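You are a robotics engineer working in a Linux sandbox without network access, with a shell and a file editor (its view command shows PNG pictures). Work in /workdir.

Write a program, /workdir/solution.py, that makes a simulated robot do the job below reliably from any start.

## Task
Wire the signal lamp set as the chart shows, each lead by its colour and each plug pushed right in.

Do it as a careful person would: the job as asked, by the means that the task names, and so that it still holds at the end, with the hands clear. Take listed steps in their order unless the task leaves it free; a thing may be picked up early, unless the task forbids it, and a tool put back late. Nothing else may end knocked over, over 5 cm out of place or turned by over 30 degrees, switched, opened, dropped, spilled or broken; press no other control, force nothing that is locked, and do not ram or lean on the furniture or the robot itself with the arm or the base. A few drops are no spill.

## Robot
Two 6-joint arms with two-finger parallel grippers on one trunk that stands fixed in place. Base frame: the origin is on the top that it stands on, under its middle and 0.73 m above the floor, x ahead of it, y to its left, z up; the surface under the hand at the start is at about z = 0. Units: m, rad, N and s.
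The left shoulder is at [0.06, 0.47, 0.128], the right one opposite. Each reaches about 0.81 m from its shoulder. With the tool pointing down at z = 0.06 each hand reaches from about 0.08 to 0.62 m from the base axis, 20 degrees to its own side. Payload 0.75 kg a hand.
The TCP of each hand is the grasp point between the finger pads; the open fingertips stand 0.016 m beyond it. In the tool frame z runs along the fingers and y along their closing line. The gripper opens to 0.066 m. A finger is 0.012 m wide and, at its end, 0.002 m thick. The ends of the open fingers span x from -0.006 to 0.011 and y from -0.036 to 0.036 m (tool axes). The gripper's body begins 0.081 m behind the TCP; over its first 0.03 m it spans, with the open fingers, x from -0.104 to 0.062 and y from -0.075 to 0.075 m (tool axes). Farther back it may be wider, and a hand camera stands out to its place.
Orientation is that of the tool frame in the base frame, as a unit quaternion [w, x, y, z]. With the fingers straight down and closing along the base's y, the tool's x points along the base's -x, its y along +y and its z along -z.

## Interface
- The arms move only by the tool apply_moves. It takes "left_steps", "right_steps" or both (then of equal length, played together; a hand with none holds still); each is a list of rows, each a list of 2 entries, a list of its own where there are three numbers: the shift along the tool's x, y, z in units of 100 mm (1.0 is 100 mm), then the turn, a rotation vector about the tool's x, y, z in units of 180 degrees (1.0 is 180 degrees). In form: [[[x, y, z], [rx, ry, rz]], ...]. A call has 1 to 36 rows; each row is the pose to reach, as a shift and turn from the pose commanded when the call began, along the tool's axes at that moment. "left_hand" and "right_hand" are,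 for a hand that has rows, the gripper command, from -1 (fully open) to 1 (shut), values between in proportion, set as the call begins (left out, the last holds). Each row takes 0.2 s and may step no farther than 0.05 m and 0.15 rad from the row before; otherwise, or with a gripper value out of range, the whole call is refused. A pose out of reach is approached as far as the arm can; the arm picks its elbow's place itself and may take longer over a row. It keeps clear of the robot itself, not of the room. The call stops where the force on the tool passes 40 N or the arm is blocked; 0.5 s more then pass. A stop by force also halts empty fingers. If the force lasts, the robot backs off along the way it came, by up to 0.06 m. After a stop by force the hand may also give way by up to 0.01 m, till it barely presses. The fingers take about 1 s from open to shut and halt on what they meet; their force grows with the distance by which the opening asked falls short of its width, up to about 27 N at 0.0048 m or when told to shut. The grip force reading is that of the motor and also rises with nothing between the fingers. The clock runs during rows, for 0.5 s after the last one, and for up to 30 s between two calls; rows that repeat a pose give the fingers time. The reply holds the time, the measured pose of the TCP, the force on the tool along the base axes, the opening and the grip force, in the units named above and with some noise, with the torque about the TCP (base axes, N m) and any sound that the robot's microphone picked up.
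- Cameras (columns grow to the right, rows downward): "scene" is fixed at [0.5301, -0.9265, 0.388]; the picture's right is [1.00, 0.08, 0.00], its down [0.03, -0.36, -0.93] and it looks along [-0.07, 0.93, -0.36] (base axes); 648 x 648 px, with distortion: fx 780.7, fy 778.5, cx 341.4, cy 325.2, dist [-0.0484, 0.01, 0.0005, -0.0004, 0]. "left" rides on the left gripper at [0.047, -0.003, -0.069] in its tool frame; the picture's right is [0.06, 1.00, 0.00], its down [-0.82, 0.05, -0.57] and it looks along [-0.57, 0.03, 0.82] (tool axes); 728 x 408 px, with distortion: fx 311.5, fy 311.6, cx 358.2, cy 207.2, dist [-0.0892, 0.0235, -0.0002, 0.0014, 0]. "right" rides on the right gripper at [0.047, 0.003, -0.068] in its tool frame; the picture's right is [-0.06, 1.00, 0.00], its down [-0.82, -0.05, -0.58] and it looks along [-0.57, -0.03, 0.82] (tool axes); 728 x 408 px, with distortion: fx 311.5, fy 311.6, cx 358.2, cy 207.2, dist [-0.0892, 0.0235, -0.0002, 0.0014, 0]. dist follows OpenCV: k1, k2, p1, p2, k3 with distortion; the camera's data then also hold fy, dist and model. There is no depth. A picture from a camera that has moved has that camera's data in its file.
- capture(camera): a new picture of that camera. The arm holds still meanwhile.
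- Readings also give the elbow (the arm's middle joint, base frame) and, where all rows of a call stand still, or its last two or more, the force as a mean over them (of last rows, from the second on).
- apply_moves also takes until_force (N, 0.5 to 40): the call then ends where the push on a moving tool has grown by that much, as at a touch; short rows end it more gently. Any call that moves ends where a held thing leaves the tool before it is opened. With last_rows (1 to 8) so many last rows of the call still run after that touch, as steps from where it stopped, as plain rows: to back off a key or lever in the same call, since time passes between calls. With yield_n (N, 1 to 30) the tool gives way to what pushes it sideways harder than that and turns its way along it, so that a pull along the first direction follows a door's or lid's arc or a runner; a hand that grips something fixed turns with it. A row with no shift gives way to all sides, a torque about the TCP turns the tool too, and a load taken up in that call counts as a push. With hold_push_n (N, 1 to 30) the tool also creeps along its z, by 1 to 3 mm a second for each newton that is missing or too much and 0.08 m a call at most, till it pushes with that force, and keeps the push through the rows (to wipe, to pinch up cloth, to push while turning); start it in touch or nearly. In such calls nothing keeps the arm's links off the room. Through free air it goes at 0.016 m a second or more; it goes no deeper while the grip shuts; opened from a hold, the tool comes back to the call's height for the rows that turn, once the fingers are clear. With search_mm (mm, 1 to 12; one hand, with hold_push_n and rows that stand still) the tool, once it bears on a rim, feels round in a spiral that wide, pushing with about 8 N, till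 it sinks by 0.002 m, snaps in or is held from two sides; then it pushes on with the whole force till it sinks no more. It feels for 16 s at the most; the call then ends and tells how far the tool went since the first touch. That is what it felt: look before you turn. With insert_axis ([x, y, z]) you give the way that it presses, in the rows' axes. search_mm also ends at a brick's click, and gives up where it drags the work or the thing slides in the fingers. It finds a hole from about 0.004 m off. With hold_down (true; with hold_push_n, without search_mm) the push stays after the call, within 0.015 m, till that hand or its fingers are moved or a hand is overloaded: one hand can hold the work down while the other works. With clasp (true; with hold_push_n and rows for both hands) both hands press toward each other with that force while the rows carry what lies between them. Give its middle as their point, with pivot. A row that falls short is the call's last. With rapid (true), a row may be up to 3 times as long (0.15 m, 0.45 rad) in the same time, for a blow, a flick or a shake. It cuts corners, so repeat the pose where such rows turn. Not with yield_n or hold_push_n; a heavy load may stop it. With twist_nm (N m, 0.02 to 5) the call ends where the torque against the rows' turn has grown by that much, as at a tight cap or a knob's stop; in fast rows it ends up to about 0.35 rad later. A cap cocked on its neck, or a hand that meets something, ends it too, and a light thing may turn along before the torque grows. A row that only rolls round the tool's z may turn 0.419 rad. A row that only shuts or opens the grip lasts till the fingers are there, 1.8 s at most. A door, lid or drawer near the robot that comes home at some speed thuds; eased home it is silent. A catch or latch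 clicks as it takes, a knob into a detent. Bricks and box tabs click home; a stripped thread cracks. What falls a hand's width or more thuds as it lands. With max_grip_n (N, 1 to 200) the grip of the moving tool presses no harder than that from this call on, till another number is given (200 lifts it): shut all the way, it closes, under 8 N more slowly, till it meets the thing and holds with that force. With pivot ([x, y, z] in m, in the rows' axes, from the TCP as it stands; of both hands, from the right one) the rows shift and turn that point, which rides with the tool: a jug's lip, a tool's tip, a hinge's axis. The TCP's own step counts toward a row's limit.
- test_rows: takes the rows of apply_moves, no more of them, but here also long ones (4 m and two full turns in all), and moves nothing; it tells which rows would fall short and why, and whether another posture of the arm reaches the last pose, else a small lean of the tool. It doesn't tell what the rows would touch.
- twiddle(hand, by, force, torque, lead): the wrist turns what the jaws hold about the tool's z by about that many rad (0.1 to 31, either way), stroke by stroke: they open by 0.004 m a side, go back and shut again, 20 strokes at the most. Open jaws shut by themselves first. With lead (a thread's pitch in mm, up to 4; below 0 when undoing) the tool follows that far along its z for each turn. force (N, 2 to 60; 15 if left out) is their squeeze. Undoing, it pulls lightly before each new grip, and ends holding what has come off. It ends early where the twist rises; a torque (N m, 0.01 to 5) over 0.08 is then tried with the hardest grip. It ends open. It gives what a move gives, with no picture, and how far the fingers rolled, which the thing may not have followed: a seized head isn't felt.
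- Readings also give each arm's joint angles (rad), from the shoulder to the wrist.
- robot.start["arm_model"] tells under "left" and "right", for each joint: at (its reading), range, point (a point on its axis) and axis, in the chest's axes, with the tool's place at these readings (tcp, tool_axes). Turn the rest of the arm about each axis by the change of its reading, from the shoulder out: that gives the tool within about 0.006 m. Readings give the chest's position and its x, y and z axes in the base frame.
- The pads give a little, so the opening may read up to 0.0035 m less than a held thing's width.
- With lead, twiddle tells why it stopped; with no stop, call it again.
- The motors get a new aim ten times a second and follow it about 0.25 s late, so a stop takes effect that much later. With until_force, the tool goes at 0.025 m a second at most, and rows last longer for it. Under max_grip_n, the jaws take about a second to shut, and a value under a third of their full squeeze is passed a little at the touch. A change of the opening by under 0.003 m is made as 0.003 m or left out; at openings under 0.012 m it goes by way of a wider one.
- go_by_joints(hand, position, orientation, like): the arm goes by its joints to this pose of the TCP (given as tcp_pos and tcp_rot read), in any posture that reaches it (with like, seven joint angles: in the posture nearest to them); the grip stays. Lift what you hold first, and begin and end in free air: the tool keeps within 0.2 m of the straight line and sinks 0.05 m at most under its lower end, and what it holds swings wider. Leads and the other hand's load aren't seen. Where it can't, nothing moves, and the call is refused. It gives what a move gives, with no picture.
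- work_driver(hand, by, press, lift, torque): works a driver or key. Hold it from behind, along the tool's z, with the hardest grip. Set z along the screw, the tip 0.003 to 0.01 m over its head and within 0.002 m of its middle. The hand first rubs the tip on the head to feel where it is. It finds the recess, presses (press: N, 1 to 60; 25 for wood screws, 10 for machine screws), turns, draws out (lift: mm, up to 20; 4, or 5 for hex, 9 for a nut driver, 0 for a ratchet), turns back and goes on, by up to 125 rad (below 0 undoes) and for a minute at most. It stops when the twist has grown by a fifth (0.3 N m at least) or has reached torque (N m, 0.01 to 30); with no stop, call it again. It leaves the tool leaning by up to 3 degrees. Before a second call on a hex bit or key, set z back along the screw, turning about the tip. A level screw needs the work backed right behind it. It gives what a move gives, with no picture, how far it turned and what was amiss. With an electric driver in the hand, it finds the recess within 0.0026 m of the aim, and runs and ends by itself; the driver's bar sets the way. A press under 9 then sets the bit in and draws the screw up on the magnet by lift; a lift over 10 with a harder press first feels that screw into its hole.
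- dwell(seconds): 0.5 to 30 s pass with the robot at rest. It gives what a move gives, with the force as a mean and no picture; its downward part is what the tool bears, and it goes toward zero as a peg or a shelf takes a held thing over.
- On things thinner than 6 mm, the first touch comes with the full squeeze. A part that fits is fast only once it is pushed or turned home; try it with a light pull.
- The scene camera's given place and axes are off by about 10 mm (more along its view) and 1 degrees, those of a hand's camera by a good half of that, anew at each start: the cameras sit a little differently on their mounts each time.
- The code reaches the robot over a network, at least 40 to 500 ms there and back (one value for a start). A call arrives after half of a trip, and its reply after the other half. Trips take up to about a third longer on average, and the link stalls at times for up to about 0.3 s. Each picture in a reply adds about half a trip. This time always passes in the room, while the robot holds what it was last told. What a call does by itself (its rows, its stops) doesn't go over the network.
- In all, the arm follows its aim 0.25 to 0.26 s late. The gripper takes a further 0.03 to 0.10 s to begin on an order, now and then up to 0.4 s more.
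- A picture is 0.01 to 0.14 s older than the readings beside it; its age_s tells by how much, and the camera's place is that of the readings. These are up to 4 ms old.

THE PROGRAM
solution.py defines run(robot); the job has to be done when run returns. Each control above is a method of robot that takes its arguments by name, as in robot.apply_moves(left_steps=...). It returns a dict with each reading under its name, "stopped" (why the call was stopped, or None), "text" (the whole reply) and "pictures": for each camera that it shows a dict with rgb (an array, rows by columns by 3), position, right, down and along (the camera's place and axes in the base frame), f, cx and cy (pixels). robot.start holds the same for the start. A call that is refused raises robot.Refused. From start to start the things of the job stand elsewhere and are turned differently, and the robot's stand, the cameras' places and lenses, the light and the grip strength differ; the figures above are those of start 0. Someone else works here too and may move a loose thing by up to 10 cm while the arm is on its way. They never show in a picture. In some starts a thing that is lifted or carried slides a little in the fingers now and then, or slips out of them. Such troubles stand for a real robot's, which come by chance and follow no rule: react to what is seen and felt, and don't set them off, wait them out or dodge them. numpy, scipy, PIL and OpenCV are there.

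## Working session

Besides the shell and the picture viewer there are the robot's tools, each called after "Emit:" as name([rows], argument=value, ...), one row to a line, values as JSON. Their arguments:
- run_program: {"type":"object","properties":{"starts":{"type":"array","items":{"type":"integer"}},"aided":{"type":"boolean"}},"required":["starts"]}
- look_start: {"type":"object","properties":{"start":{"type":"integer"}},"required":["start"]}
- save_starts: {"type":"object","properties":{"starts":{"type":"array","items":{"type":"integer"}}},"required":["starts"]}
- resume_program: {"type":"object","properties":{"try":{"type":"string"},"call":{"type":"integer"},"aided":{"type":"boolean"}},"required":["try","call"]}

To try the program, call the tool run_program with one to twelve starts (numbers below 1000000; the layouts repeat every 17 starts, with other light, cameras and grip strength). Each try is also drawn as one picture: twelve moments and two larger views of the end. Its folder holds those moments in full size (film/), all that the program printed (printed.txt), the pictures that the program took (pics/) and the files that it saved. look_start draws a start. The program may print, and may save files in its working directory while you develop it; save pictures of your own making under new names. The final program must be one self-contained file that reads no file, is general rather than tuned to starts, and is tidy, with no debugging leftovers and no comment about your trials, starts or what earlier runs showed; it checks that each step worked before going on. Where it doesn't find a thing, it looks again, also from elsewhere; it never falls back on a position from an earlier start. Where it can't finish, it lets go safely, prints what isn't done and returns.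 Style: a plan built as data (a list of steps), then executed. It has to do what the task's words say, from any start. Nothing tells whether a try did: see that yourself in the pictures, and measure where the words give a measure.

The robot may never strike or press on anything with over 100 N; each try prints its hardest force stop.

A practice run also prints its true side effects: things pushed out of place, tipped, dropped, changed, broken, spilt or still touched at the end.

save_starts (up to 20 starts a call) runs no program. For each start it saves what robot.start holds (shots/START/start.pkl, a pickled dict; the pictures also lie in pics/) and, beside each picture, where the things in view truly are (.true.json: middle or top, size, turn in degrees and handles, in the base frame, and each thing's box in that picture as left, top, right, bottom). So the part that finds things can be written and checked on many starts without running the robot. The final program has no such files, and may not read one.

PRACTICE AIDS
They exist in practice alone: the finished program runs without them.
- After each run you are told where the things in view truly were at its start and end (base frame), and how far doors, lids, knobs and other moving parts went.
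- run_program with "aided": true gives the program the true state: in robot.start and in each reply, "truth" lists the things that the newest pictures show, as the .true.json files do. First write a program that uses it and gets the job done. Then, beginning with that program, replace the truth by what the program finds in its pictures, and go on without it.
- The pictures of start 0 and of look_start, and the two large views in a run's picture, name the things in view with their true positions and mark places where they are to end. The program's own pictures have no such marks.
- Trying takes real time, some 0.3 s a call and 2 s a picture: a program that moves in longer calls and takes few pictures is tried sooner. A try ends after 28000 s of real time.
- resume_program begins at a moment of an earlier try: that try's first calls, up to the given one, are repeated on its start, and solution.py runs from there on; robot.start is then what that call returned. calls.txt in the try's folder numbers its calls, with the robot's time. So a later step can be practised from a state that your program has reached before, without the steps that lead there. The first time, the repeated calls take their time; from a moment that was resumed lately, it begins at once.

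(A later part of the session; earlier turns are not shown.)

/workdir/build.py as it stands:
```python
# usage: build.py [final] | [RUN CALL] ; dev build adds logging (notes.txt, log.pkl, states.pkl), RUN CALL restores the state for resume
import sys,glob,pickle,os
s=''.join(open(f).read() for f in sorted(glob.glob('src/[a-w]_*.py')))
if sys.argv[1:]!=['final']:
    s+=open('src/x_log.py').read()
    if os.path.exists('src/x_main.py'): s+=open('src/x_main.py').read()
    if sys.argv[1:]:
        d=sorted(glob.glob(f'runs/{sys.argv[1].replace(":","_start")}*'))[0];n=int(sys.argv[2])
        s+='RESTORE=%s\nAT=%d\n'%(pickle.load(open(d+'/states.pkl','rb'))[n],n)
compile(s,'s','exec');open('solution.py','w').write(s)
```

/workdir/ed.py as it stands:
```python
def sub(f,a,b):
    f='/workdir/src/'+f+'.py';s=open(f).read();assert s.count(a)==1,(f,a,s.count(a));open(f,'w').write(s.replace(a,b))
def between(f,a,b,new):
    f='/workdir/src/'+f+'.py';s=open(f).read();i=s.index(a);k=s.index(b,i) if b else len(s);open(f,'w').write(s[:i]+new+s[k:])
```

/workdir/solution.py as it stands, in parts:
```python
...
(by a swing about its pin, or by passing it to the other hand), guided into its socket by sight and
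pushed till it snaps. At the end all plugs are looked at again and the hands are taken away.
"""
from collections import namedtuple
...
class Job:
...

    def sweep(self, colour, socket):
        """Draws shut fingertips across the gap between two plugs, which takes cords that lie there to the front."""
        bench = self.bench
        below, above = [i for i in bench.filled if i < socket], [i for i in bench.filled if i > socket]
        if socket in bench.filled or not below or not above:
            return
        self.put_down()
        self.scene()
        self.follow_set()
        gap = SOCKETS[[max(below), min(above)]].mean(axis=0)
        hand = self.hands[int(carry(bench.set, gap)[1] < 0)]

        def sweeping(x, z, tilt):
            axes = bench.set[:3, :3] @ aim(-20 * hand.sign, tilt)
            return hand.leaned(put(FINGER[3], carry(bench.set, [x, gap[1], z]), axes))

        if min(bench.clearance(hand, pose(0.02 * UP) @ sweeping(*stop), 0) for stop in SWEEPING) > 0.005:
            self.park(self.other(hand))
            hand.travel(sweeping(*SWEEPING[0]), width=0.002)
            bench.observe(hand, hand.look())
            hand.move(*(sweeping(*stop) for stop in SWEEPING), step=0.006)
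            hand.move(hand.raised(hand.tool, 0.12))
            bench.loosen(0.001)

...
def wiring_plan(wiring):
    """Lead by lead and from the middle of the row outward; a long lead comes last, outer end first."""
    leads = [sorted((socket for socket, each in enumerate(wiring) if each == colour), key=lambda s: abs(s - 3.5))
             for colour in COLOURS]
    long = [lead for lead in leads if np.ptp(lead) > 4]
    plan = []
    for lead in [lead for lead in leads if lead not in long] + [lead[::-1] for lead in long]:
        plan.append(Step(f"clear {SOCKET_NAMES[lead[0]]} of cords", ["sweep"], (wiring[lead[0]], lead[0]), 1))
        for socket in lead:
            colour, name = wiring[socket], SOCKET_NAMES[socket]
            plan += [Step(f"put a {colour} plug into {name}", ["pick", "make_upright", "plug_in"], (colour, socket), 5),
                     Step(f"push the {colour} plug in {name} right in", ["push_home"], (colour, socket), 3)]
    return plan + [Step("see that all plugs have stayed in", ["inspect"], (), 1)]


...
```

```bash
cd /workdir && python - <<'E'
import sys
sys.path.insert(0,'/workdir')
from ed import *
sub('f_job','def sweep(self, colour, socket):','def sweep(self, socket):')
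sub('f_job','["sweep"], (wiring[lead[0]], lead[0]), 1))','["sweep"], (lead[0],), 1))')
sub('a_base','''pushed till it snaps. At the end all plugs are looked at again and the hands are taken away.
''','''pushed till it snaps. Before a lead goes in between others, their cords are swept off its sockets.
At the end all plugs are looked at again and the hands are taken away.
''')
E
python build.py final && wc solution.py && awk 'length>120' solution.py | wc -l && grep -n -i -E "open\(|pickle|imwrite|save|truth|start [0-9]|trial|debug|TODO|print\(" solution.py; python -m pyflakes solution.py 2>&1 | head; python -c "
import solution as s
for st in s.wiring_plan(['blue','black','black','red','yellow','blue','red','yellow']): print(st)"; cp solution.py snap/final063.py; rm -rf snap/src063; cp -r src snap/src063
```

```text
 1924 11564 96797 solution.py
0
1904:            print(f"Trying to {step.aim}: {trouble}")
1916:        print(f"NOT DONE: {step.aim}")
1924:    print("All plugs are in and have snapped home." if done else "NOT DONE: the set is not fully wired")
python3.13: No module named pyflakes
Step(aim='clear BATTERY + of cords', actions=['sweep'], arguments=(3,), tries=1)
Step(aim='put a red plug into BATTERY +', actions=['pick', 'make_upright', 'plug_in'], arguments=('red', 3), tries=5)
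Step(aim='push the red plug in BATTERY + right in', actions=['push_home'], arguments=('red', 3), tries=3)
Step(aim='put a red plug into KEY IN', actions=['pick', 'make_upright', 'plug_in'], arguments=('red', 6), tries=5)
Step(aim='push the red plug in KEY IN right in', actions=['push_home'], arguments=('red', 6), tries=3)
Step(aim='clear BATTERY - of cords', actions=['sweep'], arguments=(2,), tries=1)
Step(aim='put a black plug into BATTERY -', actions=['pick', 'make_upright', 'plug_in'], arguments=('black', 2), tries=5)
Step(aim='push the black plug in BATTERY - right in', actions=['push_home'], arguments=('black', 2), tries=3)
Step(aim='put a black plug into LAMP OUT', actions=['pick', 'make_upright', 'plug_in'], arguments=('black', 1), tries=5)
Step(aim='push the black plug in LAMP OUT right in', actions=['push_home'], arguments=('black', 1), tries=3)
Step(aim='clear BUZZER IN of cords', actions=['sweep'], arguments=(4,), tries=1)
Step(aim='put a yellow plug into BUZZER IN', actions=['pick', 'make_upright', 'plug_in'], arguments=('yellow', 4), tries=5)
Step(aim='push the yellow plug in BUZZER IN right in', actions=['push_home'], arguments=('yellow', 4), tries=3)
Step(aim='put a yellow plug into KEY OUT', actions=['pick', 'make_upright', 'plug_in'], arguments=('yellow', 7), tries=5)
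Step(aim='push the yellow plug in KEY OUT right in', actions=['push_home'], arguments=('yellow', 7), tries=3)
Step(aim='clear LAMP IN of cords', actions=['sweep'], arguments=(0,), tries=1)
Step(aim='put a blue plug into LAMP IN', actions=['pick', 'make_upright', 'plug_in'], arguments=('blue', 0), tries=5)
Step(aim='push the blue plug in LAMP IN right in', actions=['push_home'], arguments=('blue', 0), tries=3)
Step(aim='put a blue plug into BUZZER OUT', actions=['pick', 'make_upright', 'plug_in'], arguments=('blue', 5), tries=5)
Step(aim='push the blue plug in BUZZER OUT right in', actions=['push_home'], arguments=('blue', 5), tries=3)
Step(aim='see that all plugs have stayed in', actions=['inspect'], arguments=(), tries=1)
```

```bash
cd /workdir && cat src/b_see.py src/e_bench.py
```

```text
# ------------------------------------------------------- seeing the fingers

# One finger's outline (tool axes, y from its pad): back, tip's outer and inner corners, pad.
FINGER = np.array([[0.0127, 0.0114, -0.006], [0.0084, 0.0016, 0.016], [0.0084, 0.0, 0.016],
                   [-0.0016, 0.0, 0.016], [-0.0165, 0.0041, -0.025]])


def grid(*ranges):
    return np.stack(np.meshgrid(*ranges, indexing="ij"), -1).reshape(-1, len(ranges))


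def span(half, step):
    count = int(round(half / step))
    return np.arange(-count, count + 1) * step


def finger_edges(width):
    """Points on both fingers' outlines, and for each a point a little farther round."""
    corners = FINGER + [0, width / 2, 0]
    points, onward = [], []
    for side in (1, -1):
        for index, count in ((0, 10), (2, 8), (3, 12)):
            first, second = corners[index:index + 2] * [1, side, 1]
            share = np.linspace(0.1, 0.9, count)[:, None]
            points.append(first + share * (second - first))
            onward.append(first + (share - 0.01 * side) * (second - first))
    return np.vstack(points), np.vstack(onward)


def fit_mount(view, given, width):
    """The hand camera's pose in the tool, from its view of the fingers, and the share that fits."""
    points, onward = finger_edges(width)

    def outline(change):
        frame = given @ nudge(change)
        pixels = view.project(points, frame)
        return pixels, sideways(pixels, view.project(onward, frame))

    light = view.rgb.max(axis=2)
    shade = blur(np.log(light + 20), 2)
    shifts = grid(span(0.016, 0.001), span(0.016, 0.001), span(0.028, 0.002))
    pixels = view.project(points - (shifts @ given[:3, :3].T)[:, None], given)
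    normals = outline(np.zeros(6))[1]
    steps = sample(shade, pixels + 5 * normals) - sample(shade, pixels - 5 * normals)
    shift = shifts[np.clip(steps, -0.6, 0.6).mean(axis=1).argmax()]
    dark = -blur(light, 0.8)
    change, seen, fits = fit_outline(lambda probes: sample(dark, probes), view.clear, outline,
                                     [*shift, 0, 0, 0], [0.02] * 6, (8, 5, 3, 2, 2), 15)
    return given @ nudge(change), np.sum(fits & seen) / max(np.sum(seen), 30)


def hide_fingers(view, mount, width):
    """Marks the pixels that the hand's own fingers cover."""
    back = FINGER[1] + 1.6 * (FINGER[0] - FINGER[1])
    pad = FINGER[3] + 1.6 * (FINGER[4] - FINGER[3])
    corners = np.vstack([back, FINGER, pad]) + [0, width / 2, 0]
    covered = np.zeros(view.clear.shape, np.uint8)
    for side in (1, -1):
        pixels = view.project(corners * [1, side, 1], mount)
        far = view.centre[0] + 900 * side
        rim = np.vstack([pixels, [pixels[-1, 0], 900], [far, 900], [far, pixels[0, 1] - 60]])
        cv2.fillPoly(covered, [np.round(rim).astype(np.int32)], 1)
    view.clear = 1 - cv2.dilate(covered, np.ones((3, 3), np.uint8)).astype(np.float32)


# --------------------------------------------- seeing the set and the chart
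# The set's frame: origin on the table under its middle, x toward the sockets, y along their row.
# The chart's frame: origin at the middle of its foot, x out of its front.

BOARD_Z = 0.009
BOARD_MIDDLE, BOARD_HALF = np.array([0.085, 0.0]), np.array([0.185, 0.44])
SET_Z, SET_HALF = 0.037, np.array([0.08, 0.2])
LABELS = np.array([[0.022, 0.098 * k] for k in (-1.5, -0.5, 0.5, 1.5)])
LABEL_HALF = np.array([0.0145, 0.0435])
SOCKETS = np.array([[0.05, y + side * 0.024, SET_Z] for y in LABELS[:, 1] for side in (-1, 1)])
SOCKET_NAMES = ("LAMP IN", "LAMP OUT", "BATTERY -", "BATTERY +", "BUZZER IN", "BUZZER OUT", "KEY IN", "KEY OUT")
RING, RING_COLOURS = 0.0085, ["red" if "+" in name else "black" for name in SOCKET_NAMES]

SHEET = pose(axes=turn([0, np.radians(62), 0]))       # the chart's print; x runs down it
SHEET_HALF = np.array([0.15, 0.21])
PANELS = np.array([[-0.2195, 0.1 * k] for k in (-1.5, -0.5, 0.5, 1.5)])
PANEL_HALF = np.array([0.0375, 0.046])
DOTS = np.array([[-0.1955, 0.05 * (k - 3.5), 0.0] for k in range(8)])


def outside(points, middles, half):
    """How far points lie outside the nearest of some rectangles; negative within."""
    return np.max(np.abs(points[..., None, :2] - middles) - half, axis=-1).min(axis=-1)


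def rectangle_edges(middles, half, counts, tint):
    for middle in middles:
        corners = middle + half * [[1, 1], [1, -1], [-1, -1], [-1, 1], [1, 1]]
        for first, second, count in zip(corners, corners[1:], counts * 2):
            for share in np.linspace(0.08, 0.92, count):
                yield first + share * (second - first), first + (share + 0.01) * (second - first), tint


def ring_edges(middles, radius, tint):
    for middle in middles:
        for a in np.linspace(0, 2 * np.pi, 16, endpoint=False):
            yield *(middle + radius * np.array([np.cos(b), np.sin(b)]) for b in (a, a - 0.02)), tint


class Face:
    """A flat print: points that are tan or not, and edges at which a tint falls off."""

    def __init__(self, plane, points, depth_in_tan, edges):
        def lift(flat):
            return carry(plane, np.pad(flat, ((0, 0), (0, 1))))

        clear = np.abs(depth_in_tan) > 0.001
        self.points, self.tan = lift(points[clear]), depth_in_tan[clear] > 0
        edge, onward, self.tints = map(np.array, zip(*edges))
        self.edge, self.onward = lift(edge), lift(onward)


def set_face():
    points = grid(np.arange(-0.002, 0.095, 0.0058), span(0.215, 0.0082))
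    ring = np.linalg.norm(points[:, None] - SOCKETS[:, :2], axis=2).min(axis=1) - RING
    wood = np.min([outside(points, LABELS, LABEL_HALF), ring, -outside(points, [[0, 0]], SET_HALF)], axis=0)
    return Face(pose([0, 0, SET_Z]), points, wood,
                [*rectangle_edges(LABELS, LABEL_HALF, (14, 6), (0, 0, 1)),
                 *ring_edges(SOCKETS[:, :2], RING, (0.5, -1.7, 0.5))])


def chart_face():
    points = grid(np.arange(-0.283, -0.113, 0.012), span(0.205, 0.0102))
    return Face(SHEET, points, -outside(points, PANELS, PANEL_HALF),
                rectangle_edges(PANELS, PANEL_HALF, (10, 8), (0, 0, -1)))


SET_FACE, CHART_FACE = set_face(), chart_face()


def match_face(view, face, frames):
    """For each candidate pose of a face, how well the picture bears out where it is tan."""
    soft = blur(view.rgb, 1.0)
    tan = np.clip((soft[..., 1] - soft[..., 2]) / (soft[..., 1] + soft[..., 2] + 30), -0.05, 0.2)
    image = np.dstack([tan, view.clear])
    scores = []
    for part in np.array_split(frames, -(-len(frames) // 200)):
        placed = face.points @ part[:, :3, :3].transpose(0, 2, 1) + part[:, None, :3, 3]
        value, weight = np.moveaxis(sample(image, view.project(placed)), -1, 0)
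        total = weight.sum(axis=1, keepdims=True) + 1e-6
        a = value - (value * weight).sum(axis=1, keepdims=True) / total
        b = face.tan - (face.tan * weight).sum(axis=1, keepdims=True) / total
        spread = np.sqrt((weight * a * a).sum(axis=1) * (weight * b * b).sum(axis=1))
        scores.append((weight * a * b).sum(axis=1) / (spread + 2.0))
    return np.concatenate(scores)


def slid(frame, *ranges):
    """A frame shifted on the table and turned about its own upright, in all combinations."""
    return np.array([nudge([x, y, 0, 0, 0, a], frame[:3, 3]) @ frame for x, y, a in grid(*ranges)])


Sighting = namedtuple("Sighting", "frame pivot hits misses")


def fit_face(view, face, frame, reach):
    """Fits a face to the picture's edges, from a guess that is good to about the reach (m)."""
    edge = carry(frame, face.edge)
    shown = sample(view.clear, view.project(edge)) > 0.5
    if shown.sum() < 25:
        return None
    distance = np.linalg.norm(edge - view.frame[:3, 3], axis=1)
    pivot = np.average(edge, axis=0, weights=shown / distance ** 2)
    away = np.linalg.norm(pivot - view.frame[:3, 3])

    def outline(change):
        placed = nudge(change, pivot) @ frame
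        pixels = view.project(carry(placed, face.edge))
        return pixels, sideways(pixels, view.project(carry(placed, face.onward)))

    soft = blur(view.rgb, 0.7)
    widest = np.clip(reach * view.focal[0] / away, 4, 10)
    change, seen, fits = fit_outline(
        lambda probes: np.einsum("npc,nc->np", sample(soft, probes), face.tints), view.clear, outline,
        np.zeros(6), [reach] * 3 + [4 * reach] * 3, (*np.geomspace(widest, 1.5, 6), 1.5), 18)
    near = seen & (distance < 1.6 * away)
    return Sighting(nudge(change, pivot) @ frame, pivot, np.sum(near & fits), np.sum(near & ~fits))


def find_face(view, face, frames, tries=4):
    """The best fit of a face that begins at one of these poses, or None where none is good."""
    scores = match_face(view, face, frames)
    found = []
    while len(found) < tries and scores.max() > 0.15:
        frame = frames[scores.argmax()]
        scores[np.linalg.norm(frames[:, :3, 3] - frame[:3, 3], axis=1) < 0.02] = 0
        finer = slid(frame, span(0.006, 0.003), span(0.006, 0.003), span(0.02, 0.02))
        found.append(fit_face(view, face, finer[match_face(view, face, finer).argmax()], 0.01))
    return best_sighting(found)


def best_sighting(sightings):
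    good = [s for s in sightings if s and s.hits >= max(25, 1.2 * s.misses)]
    return max(good, key=lambda s: s.hits - 0.7 * s.misses, default=None)


def read_dots(view, chart):
    """The (socket, colour) pairs of those dots on the chart that show clearly."""
    angles = np.linspace(0, 2 * np.pi, 8, endpoint=False)
    middle = 0.003 * np.column_stack([np.cos(angles), np.sin(angles), 0 * angles])
    beside = np.array([[0, 0.015, 0], [0, -0.015, 0], [0.023, 0.013, 0], [0.023, -0.013, 0]])
    dots = set()
    for socket, dot in enumerate(DOTS):
        pixels = view.project(carry(chart @ SHEET, dot + np.vstack([middle, beside])))
        rgb = sample(view.rgb, pixels) + 1
        ink, panel, paper = np.median(rgb[:8], axis=0), rgb[8:10], rgb[10:]
        r, g, b = ink / paper.mean(axis=0)
        fits = {"red": r - g > 0.25, "yellow": min(r, g) - b > 0.42, "blue": b - r > 0.25,
                "black": max(r, g, b) < 0.5 and np.ptp([r, g, b]) < 0.15}
        plain = (sample(view.clear, pixels).min() > 0.9 and paper.min() > 60
                 and np.all(np.abs(panel[:, 0] / paper[:, 0] - 0.92) < 0.2))
        names = [name for name, fit in fits.items() if fit and plain]
        if len(names) == 1:
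            dots.add((socket, names[0]))
    return dots


# ------------------------------------------------------- what is known so far

def gripper_hull(width):
    """Points on the gripper's outside (tool axes), the fingertips first."""
    half = width / 2
    corners = np.array([[-0.0016, half + 0.001, 0.016], [0.0084, half + 0.001, 0.016],
                        [-0.006, half + 0.007, 0.004], [0.011, half + 0.007, 0.004],
                        [-0.011, half + 0.014, -0.01], [0.014, half + 0.014, -0.01],
                        [-0.018, half + 0.024, -0.03], [0.018, half + 0.024, -0.03],
                        [-0.022, half + 0.036, -0.055], [0.022, half + 0.036, -0.055],
                        *grid([-0.035, 0.0, 0.035], [0.0, 0.025, 0.05, 0.075], [-0.081, -0.11]),
                        *grid([0.04, 0.062], [0.0, 0.02], [-0.066, -0.095]),
                        *grid([-0.07, -0.104], [0.0, 0.022], [-0.094, -0.12]),
                        *grid([-0.035, 0.035], [0.035], [-0.15, -0.2, -0.23])])
    return np.stack([corners, corners * [1, -1, 1]], axis=1).reshape(-1, 3)


# Lamp, battery, buzzer and key, and the set's base: middle (x, y), half size (x, y) and top.
BLOCKS = np.array([[-0.035, -0.147, 0.025, 0.025, 0.089], [-0.035, -0.049, 0.025, 0.04, 0.078],
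                   [-0.035, 0.049, 0.027, 0.027, 0.07], [-0.035, 0.147, 0.035, 0.045, 0.078],
                   [0.0, 0.0, *SET_HALF, SET_Z]])


class Bench:
    """Where the set and the chart stand and how the arms' readings are off, kept up by each look."""

    def __init__(self, hands):
        self.hands = hands
        self.state = np.zeros(15)       # the set's x, y and turn; each arm's joint offsets
        self.doubt = np.diag(np.r_[0.3, 0.3, 0.5, np.tile(np.radians([0.6, 0.6, 0.8, 2, 2, 2]), 2)] ** 2)
        self.set = self.chart = None
        self.shifted = False            # whether the set may have moved since its place was last made sure of
        self.filled = {}                # socket: colour

    def socket(self, index):
        return carry(self.set, SOCKETS[index])

    def seated(self, index, gap=-PIN):
        """A plug upright over a socket, its tip a gap above it."""
        return Plug(self.socket(index) + (BODY_MIDDLE + gap) * UP, -UP)

    def loosen(self, by):
        """Allows for the set having slid by about so much."""
        self.doubt[:3, :3] += np.diag(np.array([by, by, 5 * by]) ** 2)

    def learn(self, hand, view, sighting):
        """A Kalman update from the set as one hand's camera saw it."""
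        own = 3 + 6 * self.hands.index(hand) + np.arange(6)
        seen = hand.mount @ inverse(view.frame) @ sighting.frame
        pivot = carry(inverse(sighting.frame), sighting.pivot)

        def error(state):
            off = inverse(nudge([*state[:2], 0, 0, 0, state[2]])) @ hand.shifted(hand.read, state[own]) @ seen
            return np.r_[carry(off, pivot) - pivot, turn_of(off)]

        if self.set is None:
            self.state[:3] = *sighting.frame[:2, 3], np.radians(heading_of(sighting.frame[:3, 0]))
        now = error(self.state)
        slopes = np.column_stack([error(self.state + step) - now for step in np.eye(15) * 1e-5]) / 1e-5
        self.doubt[own, own] += np.radians([0.04, 0.06, 0.08, 0.1, 0.15, 0.1]) ** 2
        away = np.linalg.norm(sighting.pivot - view.frame[:3, 3])
        noise = np.diag(np.repeat([0.003 * away, 0.008 + 0.3 / sighting.hits], 3) ** 2)
        if now @ np.linalg.solve(slopes @ self.doubt @ slopes.T + noise, now) > 40:
            self.loosen(np.linalg.norm(now[:2]) + abs(now[5]) / 5)
        gain = self.doubt @ slopes.T @ np.linalg.inv(slopes @ self.doubt @ slopes.T + noise)
        self.state -= gain @ now
        self.doubt -= gain @ slopes @ self.doubt
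        self.set = nudge([*self.state[:2], 0, 0, 0, self.state[2]])
        for arm, offsets in zip(self.hands, self.state[3:].reshape(2, 6)):
            arm.offsets = offsets.copy()
        view.frame = hand.tool @ hand.mount

    def observe(self, hand, view, widely=False):
        """Looks for the set in a hand's view and learns from it. Tells whether it was there."""
        bare = copy(view)
        for index in self.filled:
            hide_plug(bare, self.seated(index))
        if hand.held:
            hide_plug(bare, hand.held.moved(hand.tool))
        if widely:
            frames = slid(pose([0.43, 0, 0]), span(0.16, 0.01), span(0.25, 0.0125), span(0.49, 0.07))
            sighting = find_face(bare, SET_FACE, frames, tries=6)
            if sighting and sighting.hits < max(100, 3 * sighting.misses):
                sighting = None
        else:
            sighting = best_sighting([fit_face(bare, SET_FACE, self.set, 0.004)])
            if not sighting or sighting.hits < 4 * sighting.misses:
                frames = slid(self.set, span(0.005, 0.005), span(0.005, 0.005), [0])
                around = slid(self.set, span(0.024, 0.006), span(0.024, 0.006), span(0.07, 0.035))
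                sighting = best_sighting([fit_face(bare, SET_FACE, frame, 0.006) for frame in frames]
                                         + [sighting, find_face(bare, SET_FACE, around)])
        if sighting:
            before = self.set
            self.learn(hand, view, sighting)
            moved = 0 if before is None else np.abs(carry(self.set - before, SOCKETS)).max()
            self.shifted = moved > 0.03 if widely else self.shifted or moved > 0.006
        return sighting is not None

    def clearance(self, hand, tool, width, socket=None):
        """The least gap from a hand in this pose to the set, its plugs, the board and the chart."""
        hull = carry(tool, gripper_hull(width))
        points = carry(inverse(self.set), hull)
        plugs = [[*SOCKETS[index, :2], 0.006, 0.006, SET_Z + 0.045] for index in self.filled if index != socket]
        blocks = np.array([*BLOCKS, *plugs])
        beyond = np.dstack([np.abs(points[:, None, :2] - blocks[:, :2]) - blocks[:, 2:4],
                            points[:, None, 2] - blocks[:, 4]])
        gaps = [np.min(np.linalg.norm(np.maximum(beyond, 0), axis=2) + np.minimum(beyond.max(axis=2), 0)),
                points[12:, 2].min() - BOARD_Z]
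        if self.chart is not None:
            elbow, wrist, _ = hand.linkage.links(hand.linkage.joints(tool))
            arm = np.vstack([np.linspace(hand.linkage.shoulder, elbow, 10), np.linspace(elbow, wrist, 10)])
            for part, thickness in ((hull, 0.01), (arm, 0.035)):
                on_sheet = carry(inverse(self.chart @ SHEET), part) + [SHEET_HALF[0], 0, 0]
                beyond = np.maximum(np.abs(on_sheet) - [*SHEET_HALF, 0], 0)
                gaps.append(np.linalg.norm(beyond, axis=1).min() - thickness)
        return min(gaps)

    def strain(self, hand, tool, width, socket=None):
        """A cost for a pose that is near the arm's limits or near things; infinite if it can't be."""
        slack = hand.slack(tool)
        gap = self.clearance(hand, tool, width, socket) if slack > 0 else 0
        if gap <= 0:
            return np.inf
        elbow = np.degrees(hand.linkage.joints(tool)[2])
        return np.maximum([10 - slack, 16 - 1000 * gap, 40 - elbow], 0) ** 2 @ [0.15, 0.15, 0.07]
```

```bash
cd /workdir && cat src/c_plug.py src/d_hand.py
```

```text
# --------------------------------------------------------- seeing the plugs

COLOURS = ("red", "black", "yellow", "blue")
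PIN, BODY_END, PLUG_END = 0.017, 0.045, 0.057       # along the plug, from the pin's tip
BODY_MIDDLE = (PIN + BODY_END) / 2
BODY_RADIUS, CORD_RADIUS = 0.006, 0.002
# The eight-sided body, the sleeve, the pin and the cord's start, as rings: place and radius.
PLUG_PARTS = ([(PIN, 0.0054), (0.018, 0.0065), (BODY_END, 0.0065), (0.048, 0.0043)],
              [(0.048, 0.0035), (PLUG_END, 0.0027)],
              [(0.0, 0.0005), (0.0018, 0.002), (PIN, 0.002)],
              [(PLUG_END, 0.0024), (0.065, 0.003)])


class Plug:
    """A plug's pose: the middle of its body and the way its pin points."""

    def __init__(self, middle, axis, score=0.0):
        self.middle, self.axis, self.score = np.asarray(middle, float), unit(axis), score

    def at(self, from_tip):
        return self.middle + (BODY_MIDDLE - from_tip) * self.axis

    def moved(self, frame):
        return Plug(carry(frame, self.middle), frame[:3, :3] @ self.axis, self.score)

    def from_tip(self, point):
        return BODY_MIDDLE - (point - self.middle) @ self.axis

    def frame(self, across):
        x = unit(np.cross(across, self.axis))
        return pose(self.middle, np.column_stack([x, np.cross(self.axis, x), self.axis]))

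    @property
    def angle(self):
        """Of a plug in tool axes: the degrees from the fingers' line to the pin, toward the camera."""
        return np.degrees(np.arctan2(self.axis[0], self.axis[2]))

    @property
    def depth(self):
        """Of a plug in tool axes: how far its axis lies from the pads' middle, toward the camera."""
        return (self.middle - PAD) @ np.cross([0, 1, 0], self.axis)


def gripped(from_tip, angle, deeper=0.0):
    """A plug in tool axes, held so far from its tip and at that angle to the fingers."""
    axis = turn([0, np.radians(angle), 0]) @ UP
    return Plug(PAD + (from_tip - BODY_MIDDLE) * axis + deeper * np.cross([0, 1, 0], axis), axis)


def holding(plug, across, held):
    """The tool pose that holds a plug in this way, the fingers closing along a given line."""
    return plug.frame(across) @ inverse(held.frame([0, 1, 0]))


def likeness(rgb, colour, ease=1.0):
    """How much each pixel looks like a lead of this colour, from 0 to 1; with more ease, paler ones count."""
    r, g, b = np.moveaxis(rgb, -1, 0)
    if colour == "red":
        return ramp(ease * (r - g - np.abs(g - b)) / (r + g + 20), 0.08, 0.25)
    if colour == "blue":
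        return ramp(ease * (b - r) / (b + r + 20), 0.18, 0.34)
    if colour == "yellow":
        return ramp(ease * (g - b - 0.9 * np.abs(r - g)) / (g + b + 20), 0.2, 0.36)
    return ramp(-rgb.max(axis=-1) / ease, -112, -80)


TINTS = {"red": (0.8, -1.2, 0), "blue": (-1, 0, 1), "yellow": (0, 0.6, -1.2), "black": (-0.4, -0.4, -0.2)}


def plug_probes():
    """Places in and round a plug's picture: from the tip, sideways, and the part each belongs to."""
    parts = [grid(np.linspace(PIN + 0.002, BODY_END - 0.001, 8), [-0.0046, -0.002, 0.002, 0.0046]),
             grid(np.linspace(0.049, 0.061, 4), [0.0]),
             grid(np.linspace(PIN + 0.002, BODY_END, 6), [-0.0085, 0.0085]),
             grid([0.004, 0.009], [-0.004, 0.0, 0.004]),
             grid([0.052, 0.056], [-0.006, 0.006]),
             grid([0.004, 0.007, 0.01, 0.013], [0.0])]
    return np.vstack(parts), np.repeat(np.arange(len(parts)), [len(part) for part in parts])


PLUG_PROBES = plug_probes()


def match_plugs(view, like, middles, axes):
    """For each candidate pose of a plug, how well its colour and its bright pin bear it out (1 at best)."""
    places, part = PLUG_PROBES
    members = np.eye(6)[part]
    shine = ramp(cv2.morphologyEx(blur(view.rgb.min(axis=2), 1.0), cv2.MORPH_TOPHAT, disc(7)), 8, 25)
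    image = np.dstack([like * view.clear, shine * view.clear, view.clear])
    scores = []
    for i in range(0, len(middles), 4000):
        middle, axis = middles[i:i + 4000, None], axes[i:i + 4000, None]
        side = unit(np.cross(middle - view.frame[:3, 3], axis))
        points = middle + (BODY_MIDDLE - places[:, :1]) * axis + places[:, 1:] * side
        alike, bright, weight = np.moveaxis(sample(image, view.project(points)), -1, 0)
        values = np.where(part == 5, bright, alike) + (1 - weight) * np.where(part < 2, 0.4, 0.15)
        scores.append(values @ members / members.sum(axis=0) @ [0.63, 0.2, -0.5, -0.3, -0.25, 0.17])
    return np.concatenate(scores)


def corners_of(rings):
    """The corners of an eight-sided body in a plug's frame."""
    angles = np.radians(np.arange(22.5, 360, 45))
    return np.array([[r * np.cos(a), r * np.sin(a), BODY_MIDDLE - at] for at, r in rings for a in angles])


def silhouette(view, frame):
    """Points on a plug's outline in its own frame, points a little farther round, and which are the pin's."""
    hulls = []
    for corners in map(corners_of, PLUG_PARTS):
        pixels = view.project(carry(frame, corners)).astype(np.float32)
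        order = cv2.convexHull(pixels, returnPoints=False).ravel()
        hulls.append((corners[order], pixels[order]))
    rows = []
    for part, (corners, pixels) in enumerate(hulls[:3]):
        others = [hull[1] for hull in hulls if hull[1] is not pixels]
        for i in range(len(corners)):
            step, seen_step = corners[i] - corners[i - 1], pixels[i] - pixels[i - 1]
            count = int(np.sqrt(np.linalg.norm(seen_step)) + 0.3) * (np.linalg.norm(seen_step) > 2)
            for share in (np.arange(count) + 0.5) / max(count, 1):
                pixel = (pixels[i - 1] + share * seen_step).tolist()
                if all(cv2.pointPolygonTest(other, pixel, True) < -1 for other in others):
                    rows.append((corners[i - 1] + share * step, corners[i], part == 2))
    return map(np.array, zip(*rows))


def fit_plug(view, colour, frame, spread, reaches=(5, 3, 2, 2)):
    """Fits a plug to the picture's edges, from a guess of its frame that is good to the spread."""
    soft = blur(view.rgb, 0.7)
    change = np.zeros(6)
    for some in (reaches[:2], reaches[2:]):
        points, onward, on_pin = silhouette(view, frame @ nudge(change))

        def outline(change):
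            placed = frame @ nudge(change)
            pixels = view.project(carry(placed, points))
            return pixels, sideways(pixels, view.project(carry(placed, onward)))

        def field(probes):
            rgb = sample(soft, probes)
            mirrored = np.linalg.norm(rgb - rgb[:, -1:], axis=2)
            return np.where(on_pin[:, None], 0.6 * mirrored, rgb @ TINTS[colour])

        change, seen, fits = fit_outline(field, view.clear, outline, np.zeros(6), spread, some, 12, change)
    return Plug([0, 0, 0], UP, np.sum(seen & fits) / max(np.sum(seen), 12)).moved(frame @ nudge(change))


def ridges(view, like, height, radii):
    """Level poses, in all headings, along the middle of what is alike and about so thick."""
    thickness = cv2.distanceTransform((like * view.clear > 0.5).astype(np.uint8), cv2.DIST_L2, 5)
    pixels = np.argwhere((thickness > 1.3) & (thickness > 0.85 * ndimage.maximum_filter(thickness, 7)))[:, ::-1]
    places = view.at_height(pixels, height) if len(pixels) else np.zeros((0, 3))
    pixel = carry(inverse(view.frame), places)[:, 2] / view.focal[0]
    radius = thickness[pixels[:, 1], pixels[:, 0]] * pixel * (pixel < 0.0022)
    places = np.unique(np.round(places[(radius > radii[0]) & (radius < radii[1])] / 0.002), axis=0) * 0.002
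    ways = np.array([turn(angle * UP)[0] for angle in np.radians(np.arange(0, 360, 10))])
    return np.repeat(places, len(ways), axis=0), np.tile(ways, (len(places), 1))


def match_cords(view, like, middles, axes):
    """For each candidate pose of a short piece of cord, how well its colour bears it out (1 at best)."""
    probes = grid(span(0.016, 0.004), [-0.006, 0, 0.006])
    points = middles[:, None] + probes[:, :1] * axes[:, None] + probes[:, 1:] * np.cross(UP, axes)[:, None]
    return sample(like * view.clear, view.project(points)) @ np.tile([-1, 1, -1], 9) / 9


def likenesses(view, colour):
    """Pictures of the likeness to a colour at several eases, which allow for shade and glare."""
    eases = (0.62, 0.8, 1, 1.43) if colour == "black" else (1, 1.7)
    return [likeness(blur(view.rgb, 0.7), colour, ease) for ease in eases]


def lead_mask(view, colour):
    return cv2.morphologyEx(likeness(blur(view.rgb, 0.7), colour).round(), cv2.MORPH_OPEN, disc(2))


def candidates(view, colour, height, radii, match):
    """Level poses of a thing of a colour, and their scores."""
    found = [([UP], [UP], [0.0])]
    for like in likenesses(view, colour):
        middles, axes = ridges(view, like, height, radii)
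        if len(middles):
            found.append((middles, axes, match(view, like, middles, axes)))
    return map(np.concatenate, zip(*found))


def find_cords(view, colour, height):
    """Short straight pieces of a cord of a colour, as if they lay at a height."""
    middles, axes, scores = candidates(view, colour, height, (0.0008, 0.0036), match_cords)
    found = []
    while scores.max() > 0.7:
        found.append(Plug(middles[scores.argmax()], axes[scores.argmax()], scores.max()))
        scores[np.linalg.norm(middles - found[-1].middle, axis=1) < 0.02] = -1
    return found


def fit_lying(view, colour, middle, axis, score):
    plug = fit_plug(view, colour, Plug(middle, axis).frame(UP), [0.004, 0.002, 0.004, 0.05, 0.15, 0.1])
    plug.score = min(score, plug.score + 0.25)
    return plug


def find_plugs(view, colour, height, least=0.55):
    """The plugs of a colour that lie about level at a height."""
    middles, axes, scores = candidates(view, colour, height, (0.0038, 0.011), match_plugs)
    found = []
    while len(found) < 4 and scores.max() > least:
        middle, axis, score = middles[scores.argmax()], axes[scores.argmax()], scores.max()
        scores[np.linalg.norm(middles - middle, axis=1) < 0.011] = -1
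        scores[(np.linalg.norm(np.cross(middles - middle, axis), axis=1) < 0.008)
               & (np.abs((middles - middle) @ axis) < 0.025)] = -1
        plug = fit_lying(view, colour, middle, axis, score)
        if plug.score > least:
            found.append(plug)
    return found


def find_again(view, colour, plug):
    """A lying plug from closer by, either way round, or None if it isn't about where it was seen."""
    turns = span(0.35, 0.0875)
    changes = grid(span(0.021, 0.0015), span(0.021, 0.0015), np.r_[turns, turns + np.pi])
    middles, axes = plug.middle + changes * LEVEL, Rotation.from_rotvec(changes * UP).apply(unit(plug.axis * LEVEL))
    scores = np.max([match_plugs(view, like, middles, axes) for like in likenesses(view, colour)], axis=0)
    plug = fit_lying(view, colour, middles[scores.argmax()], axes[scores.argmax()], scores.max())
    return plug if plug.score > 0.55 else None


def find_held(view, colour, expected):
    """The plug between the fingers, seen in tool axes; it may have slid or turned since it was."""
    def surprise(plug):
        return (4 * abs(plug.from_tip(PAD) - expected.from_tip(PAD)) + 0.003 * abs(plug.angle - expected.angle)
                + 10 * abs(plug.depth - expected.depth))

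    first = expected.frame([0, 1, 0])
    slips = grid(span(0.0045, 0.0015), span(0.016, 0.001), span(0.72, 0.06))
    frames = np.array([nudge([*(first[:3, :3] @ [x, 0, z]), 0, angle, 0], PAD) @ first for x, z, angle in slips])
    points, onward, on_pin = silhouette(view, first)
    pixels, farther = (view.project(each @ frames[:, :3, :3].transpose(0, 2, 1) + frames[:, None, :3, 3])
                       for each in (points, onward))
    image = np.dstack([blur(view.rgb, 1.0), view.clear])
    inner, outer = (sample(image, pixels + away * sideways(pixels, farther)) for away in (-2.5, 2.5))
    steps, shown = (inner - outer)[..., :3], inner[..., 3] * outer[..., 3]
    contrast = np.where(on_pin, 0.6 * np.linalg.norm(steps, axis=2), steps @ TINTS[colour])
    scores = np.mean(shown * ramp(contrast, 5, 40) + 0.5 * (1 - shown), axis=1) - np.abs(slips) @ [5, 2, 0.1]
    guesses = [first]
    for _ in range(6):
        guesses.append(frames[scores.argmax()])
        scores[np.abs(pixels - pixels[scores.argmax()]).max(axis=(1, 2)) < 5] = -9
    fits = [fit_plug(view, colour, guess, [0.003, 0.001, 0.003, 0.02, 0.07, 0.1], (4, 3, 2, 2)) for guess in guesses]
    best = max(fits, key=lambda plug: plug.score - surprise(plug))
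    unmoved = fit_plug(view, colour, first, [1e-4, 2e-4, 1e-4, 0.005, 0.002, 0.1], (3, 2, 2))
    return best if best.score > max(0.5, min(expected.score, unmoved.score + 0.1)) else expected


def stands(view, colour, socket):
    """Whether a plug may stand in a socket: its colour is not plainly missing there."""
    side = unit(np.cross(socket - view.frame[:3, 3], UP))
    probes = grid(span(0.004, 0.001), np.arange(0.006, 0.028, 0.002))
    pixels = view.project(socket + (probes[:, :1] + span(0.004, 0.002)[:, None, None]) * side + probes[:, 1:] * UP)
    unlike = view.clear * (1 - np.max(likenesses(view, colour)[:3], axis=0))
    return sample(unlike, pixels).mean(axis=1).min() < 0.75


def find_standing(views, colour, socket):
    """The likeliest pose of a plug in a socket; the less of its pin is in, the farther it may lean."""
    ways = grid(span(0.6, 0.03), span(0.6, 0.03), np.arange(0.003, PIN + 0.001, 0.002))
    ways = ways[np.linalg.norm(ways[:, :2], axis=1) * ways[:, 2] < 0.0022]
    axes = unit(ways * LEVEL - UP)
    middles = socket + (ways[:, 2:] - BODY_MIDDLE) * axes
    scores = np.mean([np.max([match_plugs(view, like, middles, axes) for like in likenesses(view, colour)], axis=0)
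                      for view in views], axis=0)
    best = scores > scores.max() - 0.02
    return Plug(middles[best].mean(axis=0), axes[best].mean(axis=0), scores.max())


def cord_across_pin(view, colour, frame, socket, ring_colour):
    """Whether a cord of a colour crosses the pin of a plug in this frame, where it could be trapped.

    A cord that looks much thinner than the pin lies well beyond it.
    """
    ring = carry(Plug(socket + BODY_MIDDLE * UP, -UP).frame([0, 1, 0]), corners_of([(-0.001, RING), (0.002, RING)]))
    body, pin, near = (carry(frame, corners_of(rings)) for rings in (*PLUG_PARTS[::2], [(0.004, RING), (PIN, RING)]))
    cord = lead_mask(view, colour) * view.clear * (1 - view.covered(body, 2))
    pixel = carry(inverse(view.frame), pin)[:, 2].mean() / view.focal[0]
    radii = pixel * cv2.distanceTransform(cord.astype(np.uint8), cv2.DIST_L2, 5)
    beside = radii * view.covered(near, 10) * (1 - view.covered(pin, 3))
    if colour == ring_colour:
        beside *= 1 - view.covered(ring, 3)
    sides = np.hsplit(beside, [int(view.project(pin)[:, 0].mean())])
    return (np.sum(cord * view.covered(pin, 4)) > 10 and min(map(np.count_nonzero, sides)) > 25
            and beside.max() > 0.72 * CORD_RADIUS)


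def hide_plug(view, plug):
    view.hide(carry(plug.frame([0.6, 0.64, 0.48]), grid([-0.007, 0.007], [-0.007, 0.007], [-0.026, 0.015])))


# ---------------------------------------------------------------- the hands

OPEN = 0.066
FRICTION = np.radians([0.28, 0.7, 0.36, 0.3, 0.4, 0.45])    # how far each joint trails its command
STIFFNESS = np.array([80, 220, 240, 35, 75, 15])            # of each joint, N m per rad


class Hand:
    """One arm. Poses given to it are true ones; it allows for joint offsets and friction."""

    def __init__(self, robot, side, home):
        self.robot, self.side, self.sign = robot, side, 1 if side == "left" else -1
        self.model = robot.start["arm_model"][side]
        self.linkage = Linkage(self.model, np.array(robot.start["chest position"]))
        self.offsets = np.zeros(6)      # true joint angles less the read ones
        self.lead = np.zeros(6)         # commanded joint angles less the read ones
        self.held = None                # the plug in the fingers, in tool axes
        self.shut_at = 0.0              # the opening at which the fingers last came to rest
        self.socket = None              # the socket that it came to last
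        self.home = home                # the sockets where a snap was heard
        self.note(robot.start)
        self.given = self.mount = inverse(self.read) @ camera_pose(self.capture())
        self.mounts = []

    def capture(self):
        return self.robot.capture(camera=self.side)["pictures"][self.side]

    def note(self, reply):
        axes = np.eye(3)
        for axis, angle, at in zip(self.model["axis"], reply[f"{self.side}_joint angles"], self.model["at"]):
            axes = axes @ turn(np.multiply(axis, angle - at))
        axes = Rotation.from_matrix(axes @ np.transpose(self.model["tool_axes"])).as_matrix()
        self.read = pose(reply[f"{self.side}_tcp_pos"], axes)
        self.width = reply[f"{self.side}_grip_width"]
        self.force = np.array(reply[f"{self.side}_ft_force"])
        if "snap" in reply["text"]:
            self.home.add(self.socket)

    def shifted(self, tool, offsets):
        q = self.linkage.joints(tool)
        return self.linkage.tool(q + offsets) @ inverse(self.linkage.tool(q)) @ tool

    @property
    def tool(self):
        return self.shifted(self.read, self.offsets)

    @property
    def command(self):
        return self.shifted(self.read, self.lead)

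    @property
    def has_body(self):
        """Whether the fingers have shut on something as thick as a plug's body."""
        return 0.009 < self.width < 0.0135

    def slack(self, tool):
        return min(self.linkage.slack(tool), self.linkage.slack(self.shifted(tool, -self.offsets)))

    def look(self, learn_mount=False):
        view = View(self.capture())
        if learn_mount:
            mount, share = fit_mount(view, self.given, self.width)
            if share > 0.75:
                self.mounts.append(mount)
                axes = Rotation.from_matrix([mount[:3, :3] for mount in self.mounts]).mean().as_matrix()
                self.mount = pose(np.mean(self.mounts, axis=0)[:3, 3], axes)
        view.frame = self.tool @ self.mount
        hide_fingers(view, self.mount, self.width)
        return view

    def find_held(self, view, colour):
        """The held plug as a view of this hand's camera shows it, where no other lead is in the way."""
        view = copy(view)
        view.frame = self.mount
        for other in set(COLOURS) - {colour, "black"}:
            view.clear = view.clear * (1 - cv2.dilate(lead_mask(view, other), disc(1)))
        return find_held(view, colour, self.held)

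    def play(self, commands, width=None, **options):
        """Sends commanded poses as rows."""
        if width is not None:
            options[f"{self.side}_hand"] = float(1 - 2 * width / OPEN)
        poses = [self.command]
        for command in commands:
            before = poses[-1]
            step = inverse(before) @ command
            change = np.r_[step[:3, 3], turn_of(step)]
            count = int(max(np.linalg.norm(change[:3]) / 0.045, np.linalg.norm(change[3:]) / 0.14)) + 1
            poses += [before @ nudge(change * (k + 1) / count) for k in range(count)]
        for i in range(0, len(poses) - 1, 36):
            steps = [inverse(poses[i]) @ command for command in poses[i + 1:i + 37]]
            rows = [[(step[:3, 3] * 10).tolist(), (turn_of(step) / np.pi).tolist()] for step in steps]
            reply = self.robot.apply_moves(**{f"{self.side}_steps": rows}, **options)
            self.note(reply)
            self.lead = self.linkage.joints(poses[i] @ steps[-1]) - self.linkage.joints(self.read)
            stopped = reply["stopped"] or ("out of reach" in reply["text"] and "out of reach")
            if stopped:
                self.lead = np.zeros(6)
            if self.held and self.width < self.shut_at - 0.0025:
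                self.held = None
                raise Trouble("the plug slipped from the fingers")
            if stopped:
                raise Trouble(f"the {self.side} hand was stopped: {stopped}")

    def follow(self, way, touching=False, **options):
        """Goes through poses as they are read, each joint's command leading it by its friction."""
        now, lead, commands = self.linkage.joints(self.read), self.lead, []
        for tool in way + way[-1:] * 2:
            q = self.linkage.joints(tool)
            lead = np.clip(lead + 8 * (q - now), -FRICTION, FRICTION)
            commands.append(self.shifted(tool, lead))
            now = q
        self.play(commands, **options)
        if not touching:
            self.lead = lead

    def line(self, first, last, step):
        """Poses along a way: straight where it is short, else as the joints turn evenly."""
        whole, turning = inverse(first) @ last, np.abs(self.linkage.joints(last) - self.linkage.joints(first))
        change = np.r_[whole[:3, 3], turn_of(whole)]
        count = int(max(np.linalg.norm(change[:3]) / step, np.linalg.norm(change[3:]) / 0.09,
                        turning.max() / 0.1)) + 1
        return [first @ nudge(change * k / count) if turning.max() < 0.6
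                else self.linkage.between(first, last, k / count) for k in range(1, count)] + [last]

    def move(self, *tools, step=0.025, **options):
        stops = [self.read] + [self.shifted(tool, -self.offsets) for tool in tools]
        self.follow([tool for leg in zip(stops, stops[1:]) for tool in self.line(*leg, step)], **options)

    def raised(self, tool, height):
        """The pose with the fingertips at least that high, drawn in as the reach asks."""
        rise = height - carry(tool, PAD)[2]
        return self.linkage.drawn_in(pose(rise * UP) @ tool) if rise > 0 else tool

    def leaned(self, tool):
        """The pose, leaned about the fingertips toward the shoulder as far as the reach asks."""
        tip = carry(tool, PAD)
        hinge = unit(np.cross(tip - self.linkage.shoulder, UP))
        options = []
        for angle in range(0, 61, 5):
            lean = self.linkage.drawn_in(nudge([0, 0, 0, *hinge * np.radians(angle)], tip) @ tool)
            missed = np.linalg.norm(carry(lean, PAD) - tip)
            options.append((missed + 0.0002 * angle + 0.1 * max(3 - self.slack(lean), 0), lean))
        return cheapest(options)

    def travel(self, tool, height=0.16, **options):
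        """Goes up, across and down."""
        self.move(self.raised(self.tool, height), self.raised(tool, height), tool, **options)

    def trace(self, point, places, **options):
        """Takes a point of the tool through places close by, the wrist's joints staying as they are."""
        levers = self.linkage.levers(self.linkage.joints(self.read), point)[:3]
        changes = (places - carry(self.tool, point)) @ np.linalg.inv(levers)
        self.follow([self.shifted(self.read, np.r_[change, 0, 0, 0]) for change in changes], **options)

    def shift(self, point, place):
        """Eases a point of the tool to a place close by."""
        self.trace(point, place + np.linspace(0.8, 0, 5)[:, None] ** 2 * (carry(self.tool, point) - place))

    def settle(self, point, place, within, tries=3):
        """Shifts again while the point is off its place; its height counts half."""
        for _ in range(tries):
            if np.linalg.norm((place - carry(self.tool, point)) * [1, 1, 0.5]) > within:
                self.shift(point, place)

    def grip(self, width, force=200):
        self.play([self.command], width, max_grip_n=force)
        self.shut_at = self.width

    def let_go(self, width):
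        self.held = None
        self.grip(width)

    def let_up(self):
        """Stops bearing on what the fingers touch."""
        self.play([self.read] * 2)

    def shove(self, point, place, push):
        """Pushes down with a force, or pulls, while steering a point of the tool to stay over a place."""
        levers = self.linkage.levers(self.linkage.joints(self.read), point)
        way = (place - carry(self.tool, point)) * LEVEL - 0.001 * np.sign(push) * UP
        change = np.r_[way @ np.linalg.inv(levers[:3]), 0, 0, 0]
        lead = np.clip(4 * change, -FRICTION, FRICTION) - push * levers @ UP / STIFFNESS
        self.play([self.shifted(self.read, change + lead)] * 3)

    def bear_down(self, force, commands, **options):
        self.play(commands, hold_push_n=force, insert_axis=(-self.command[2, :3]).tolist(), **options)
        self.lead = self.linkage.levers(self.linkage.joints(self.read)) @ -self.force / STIFFNESS
```

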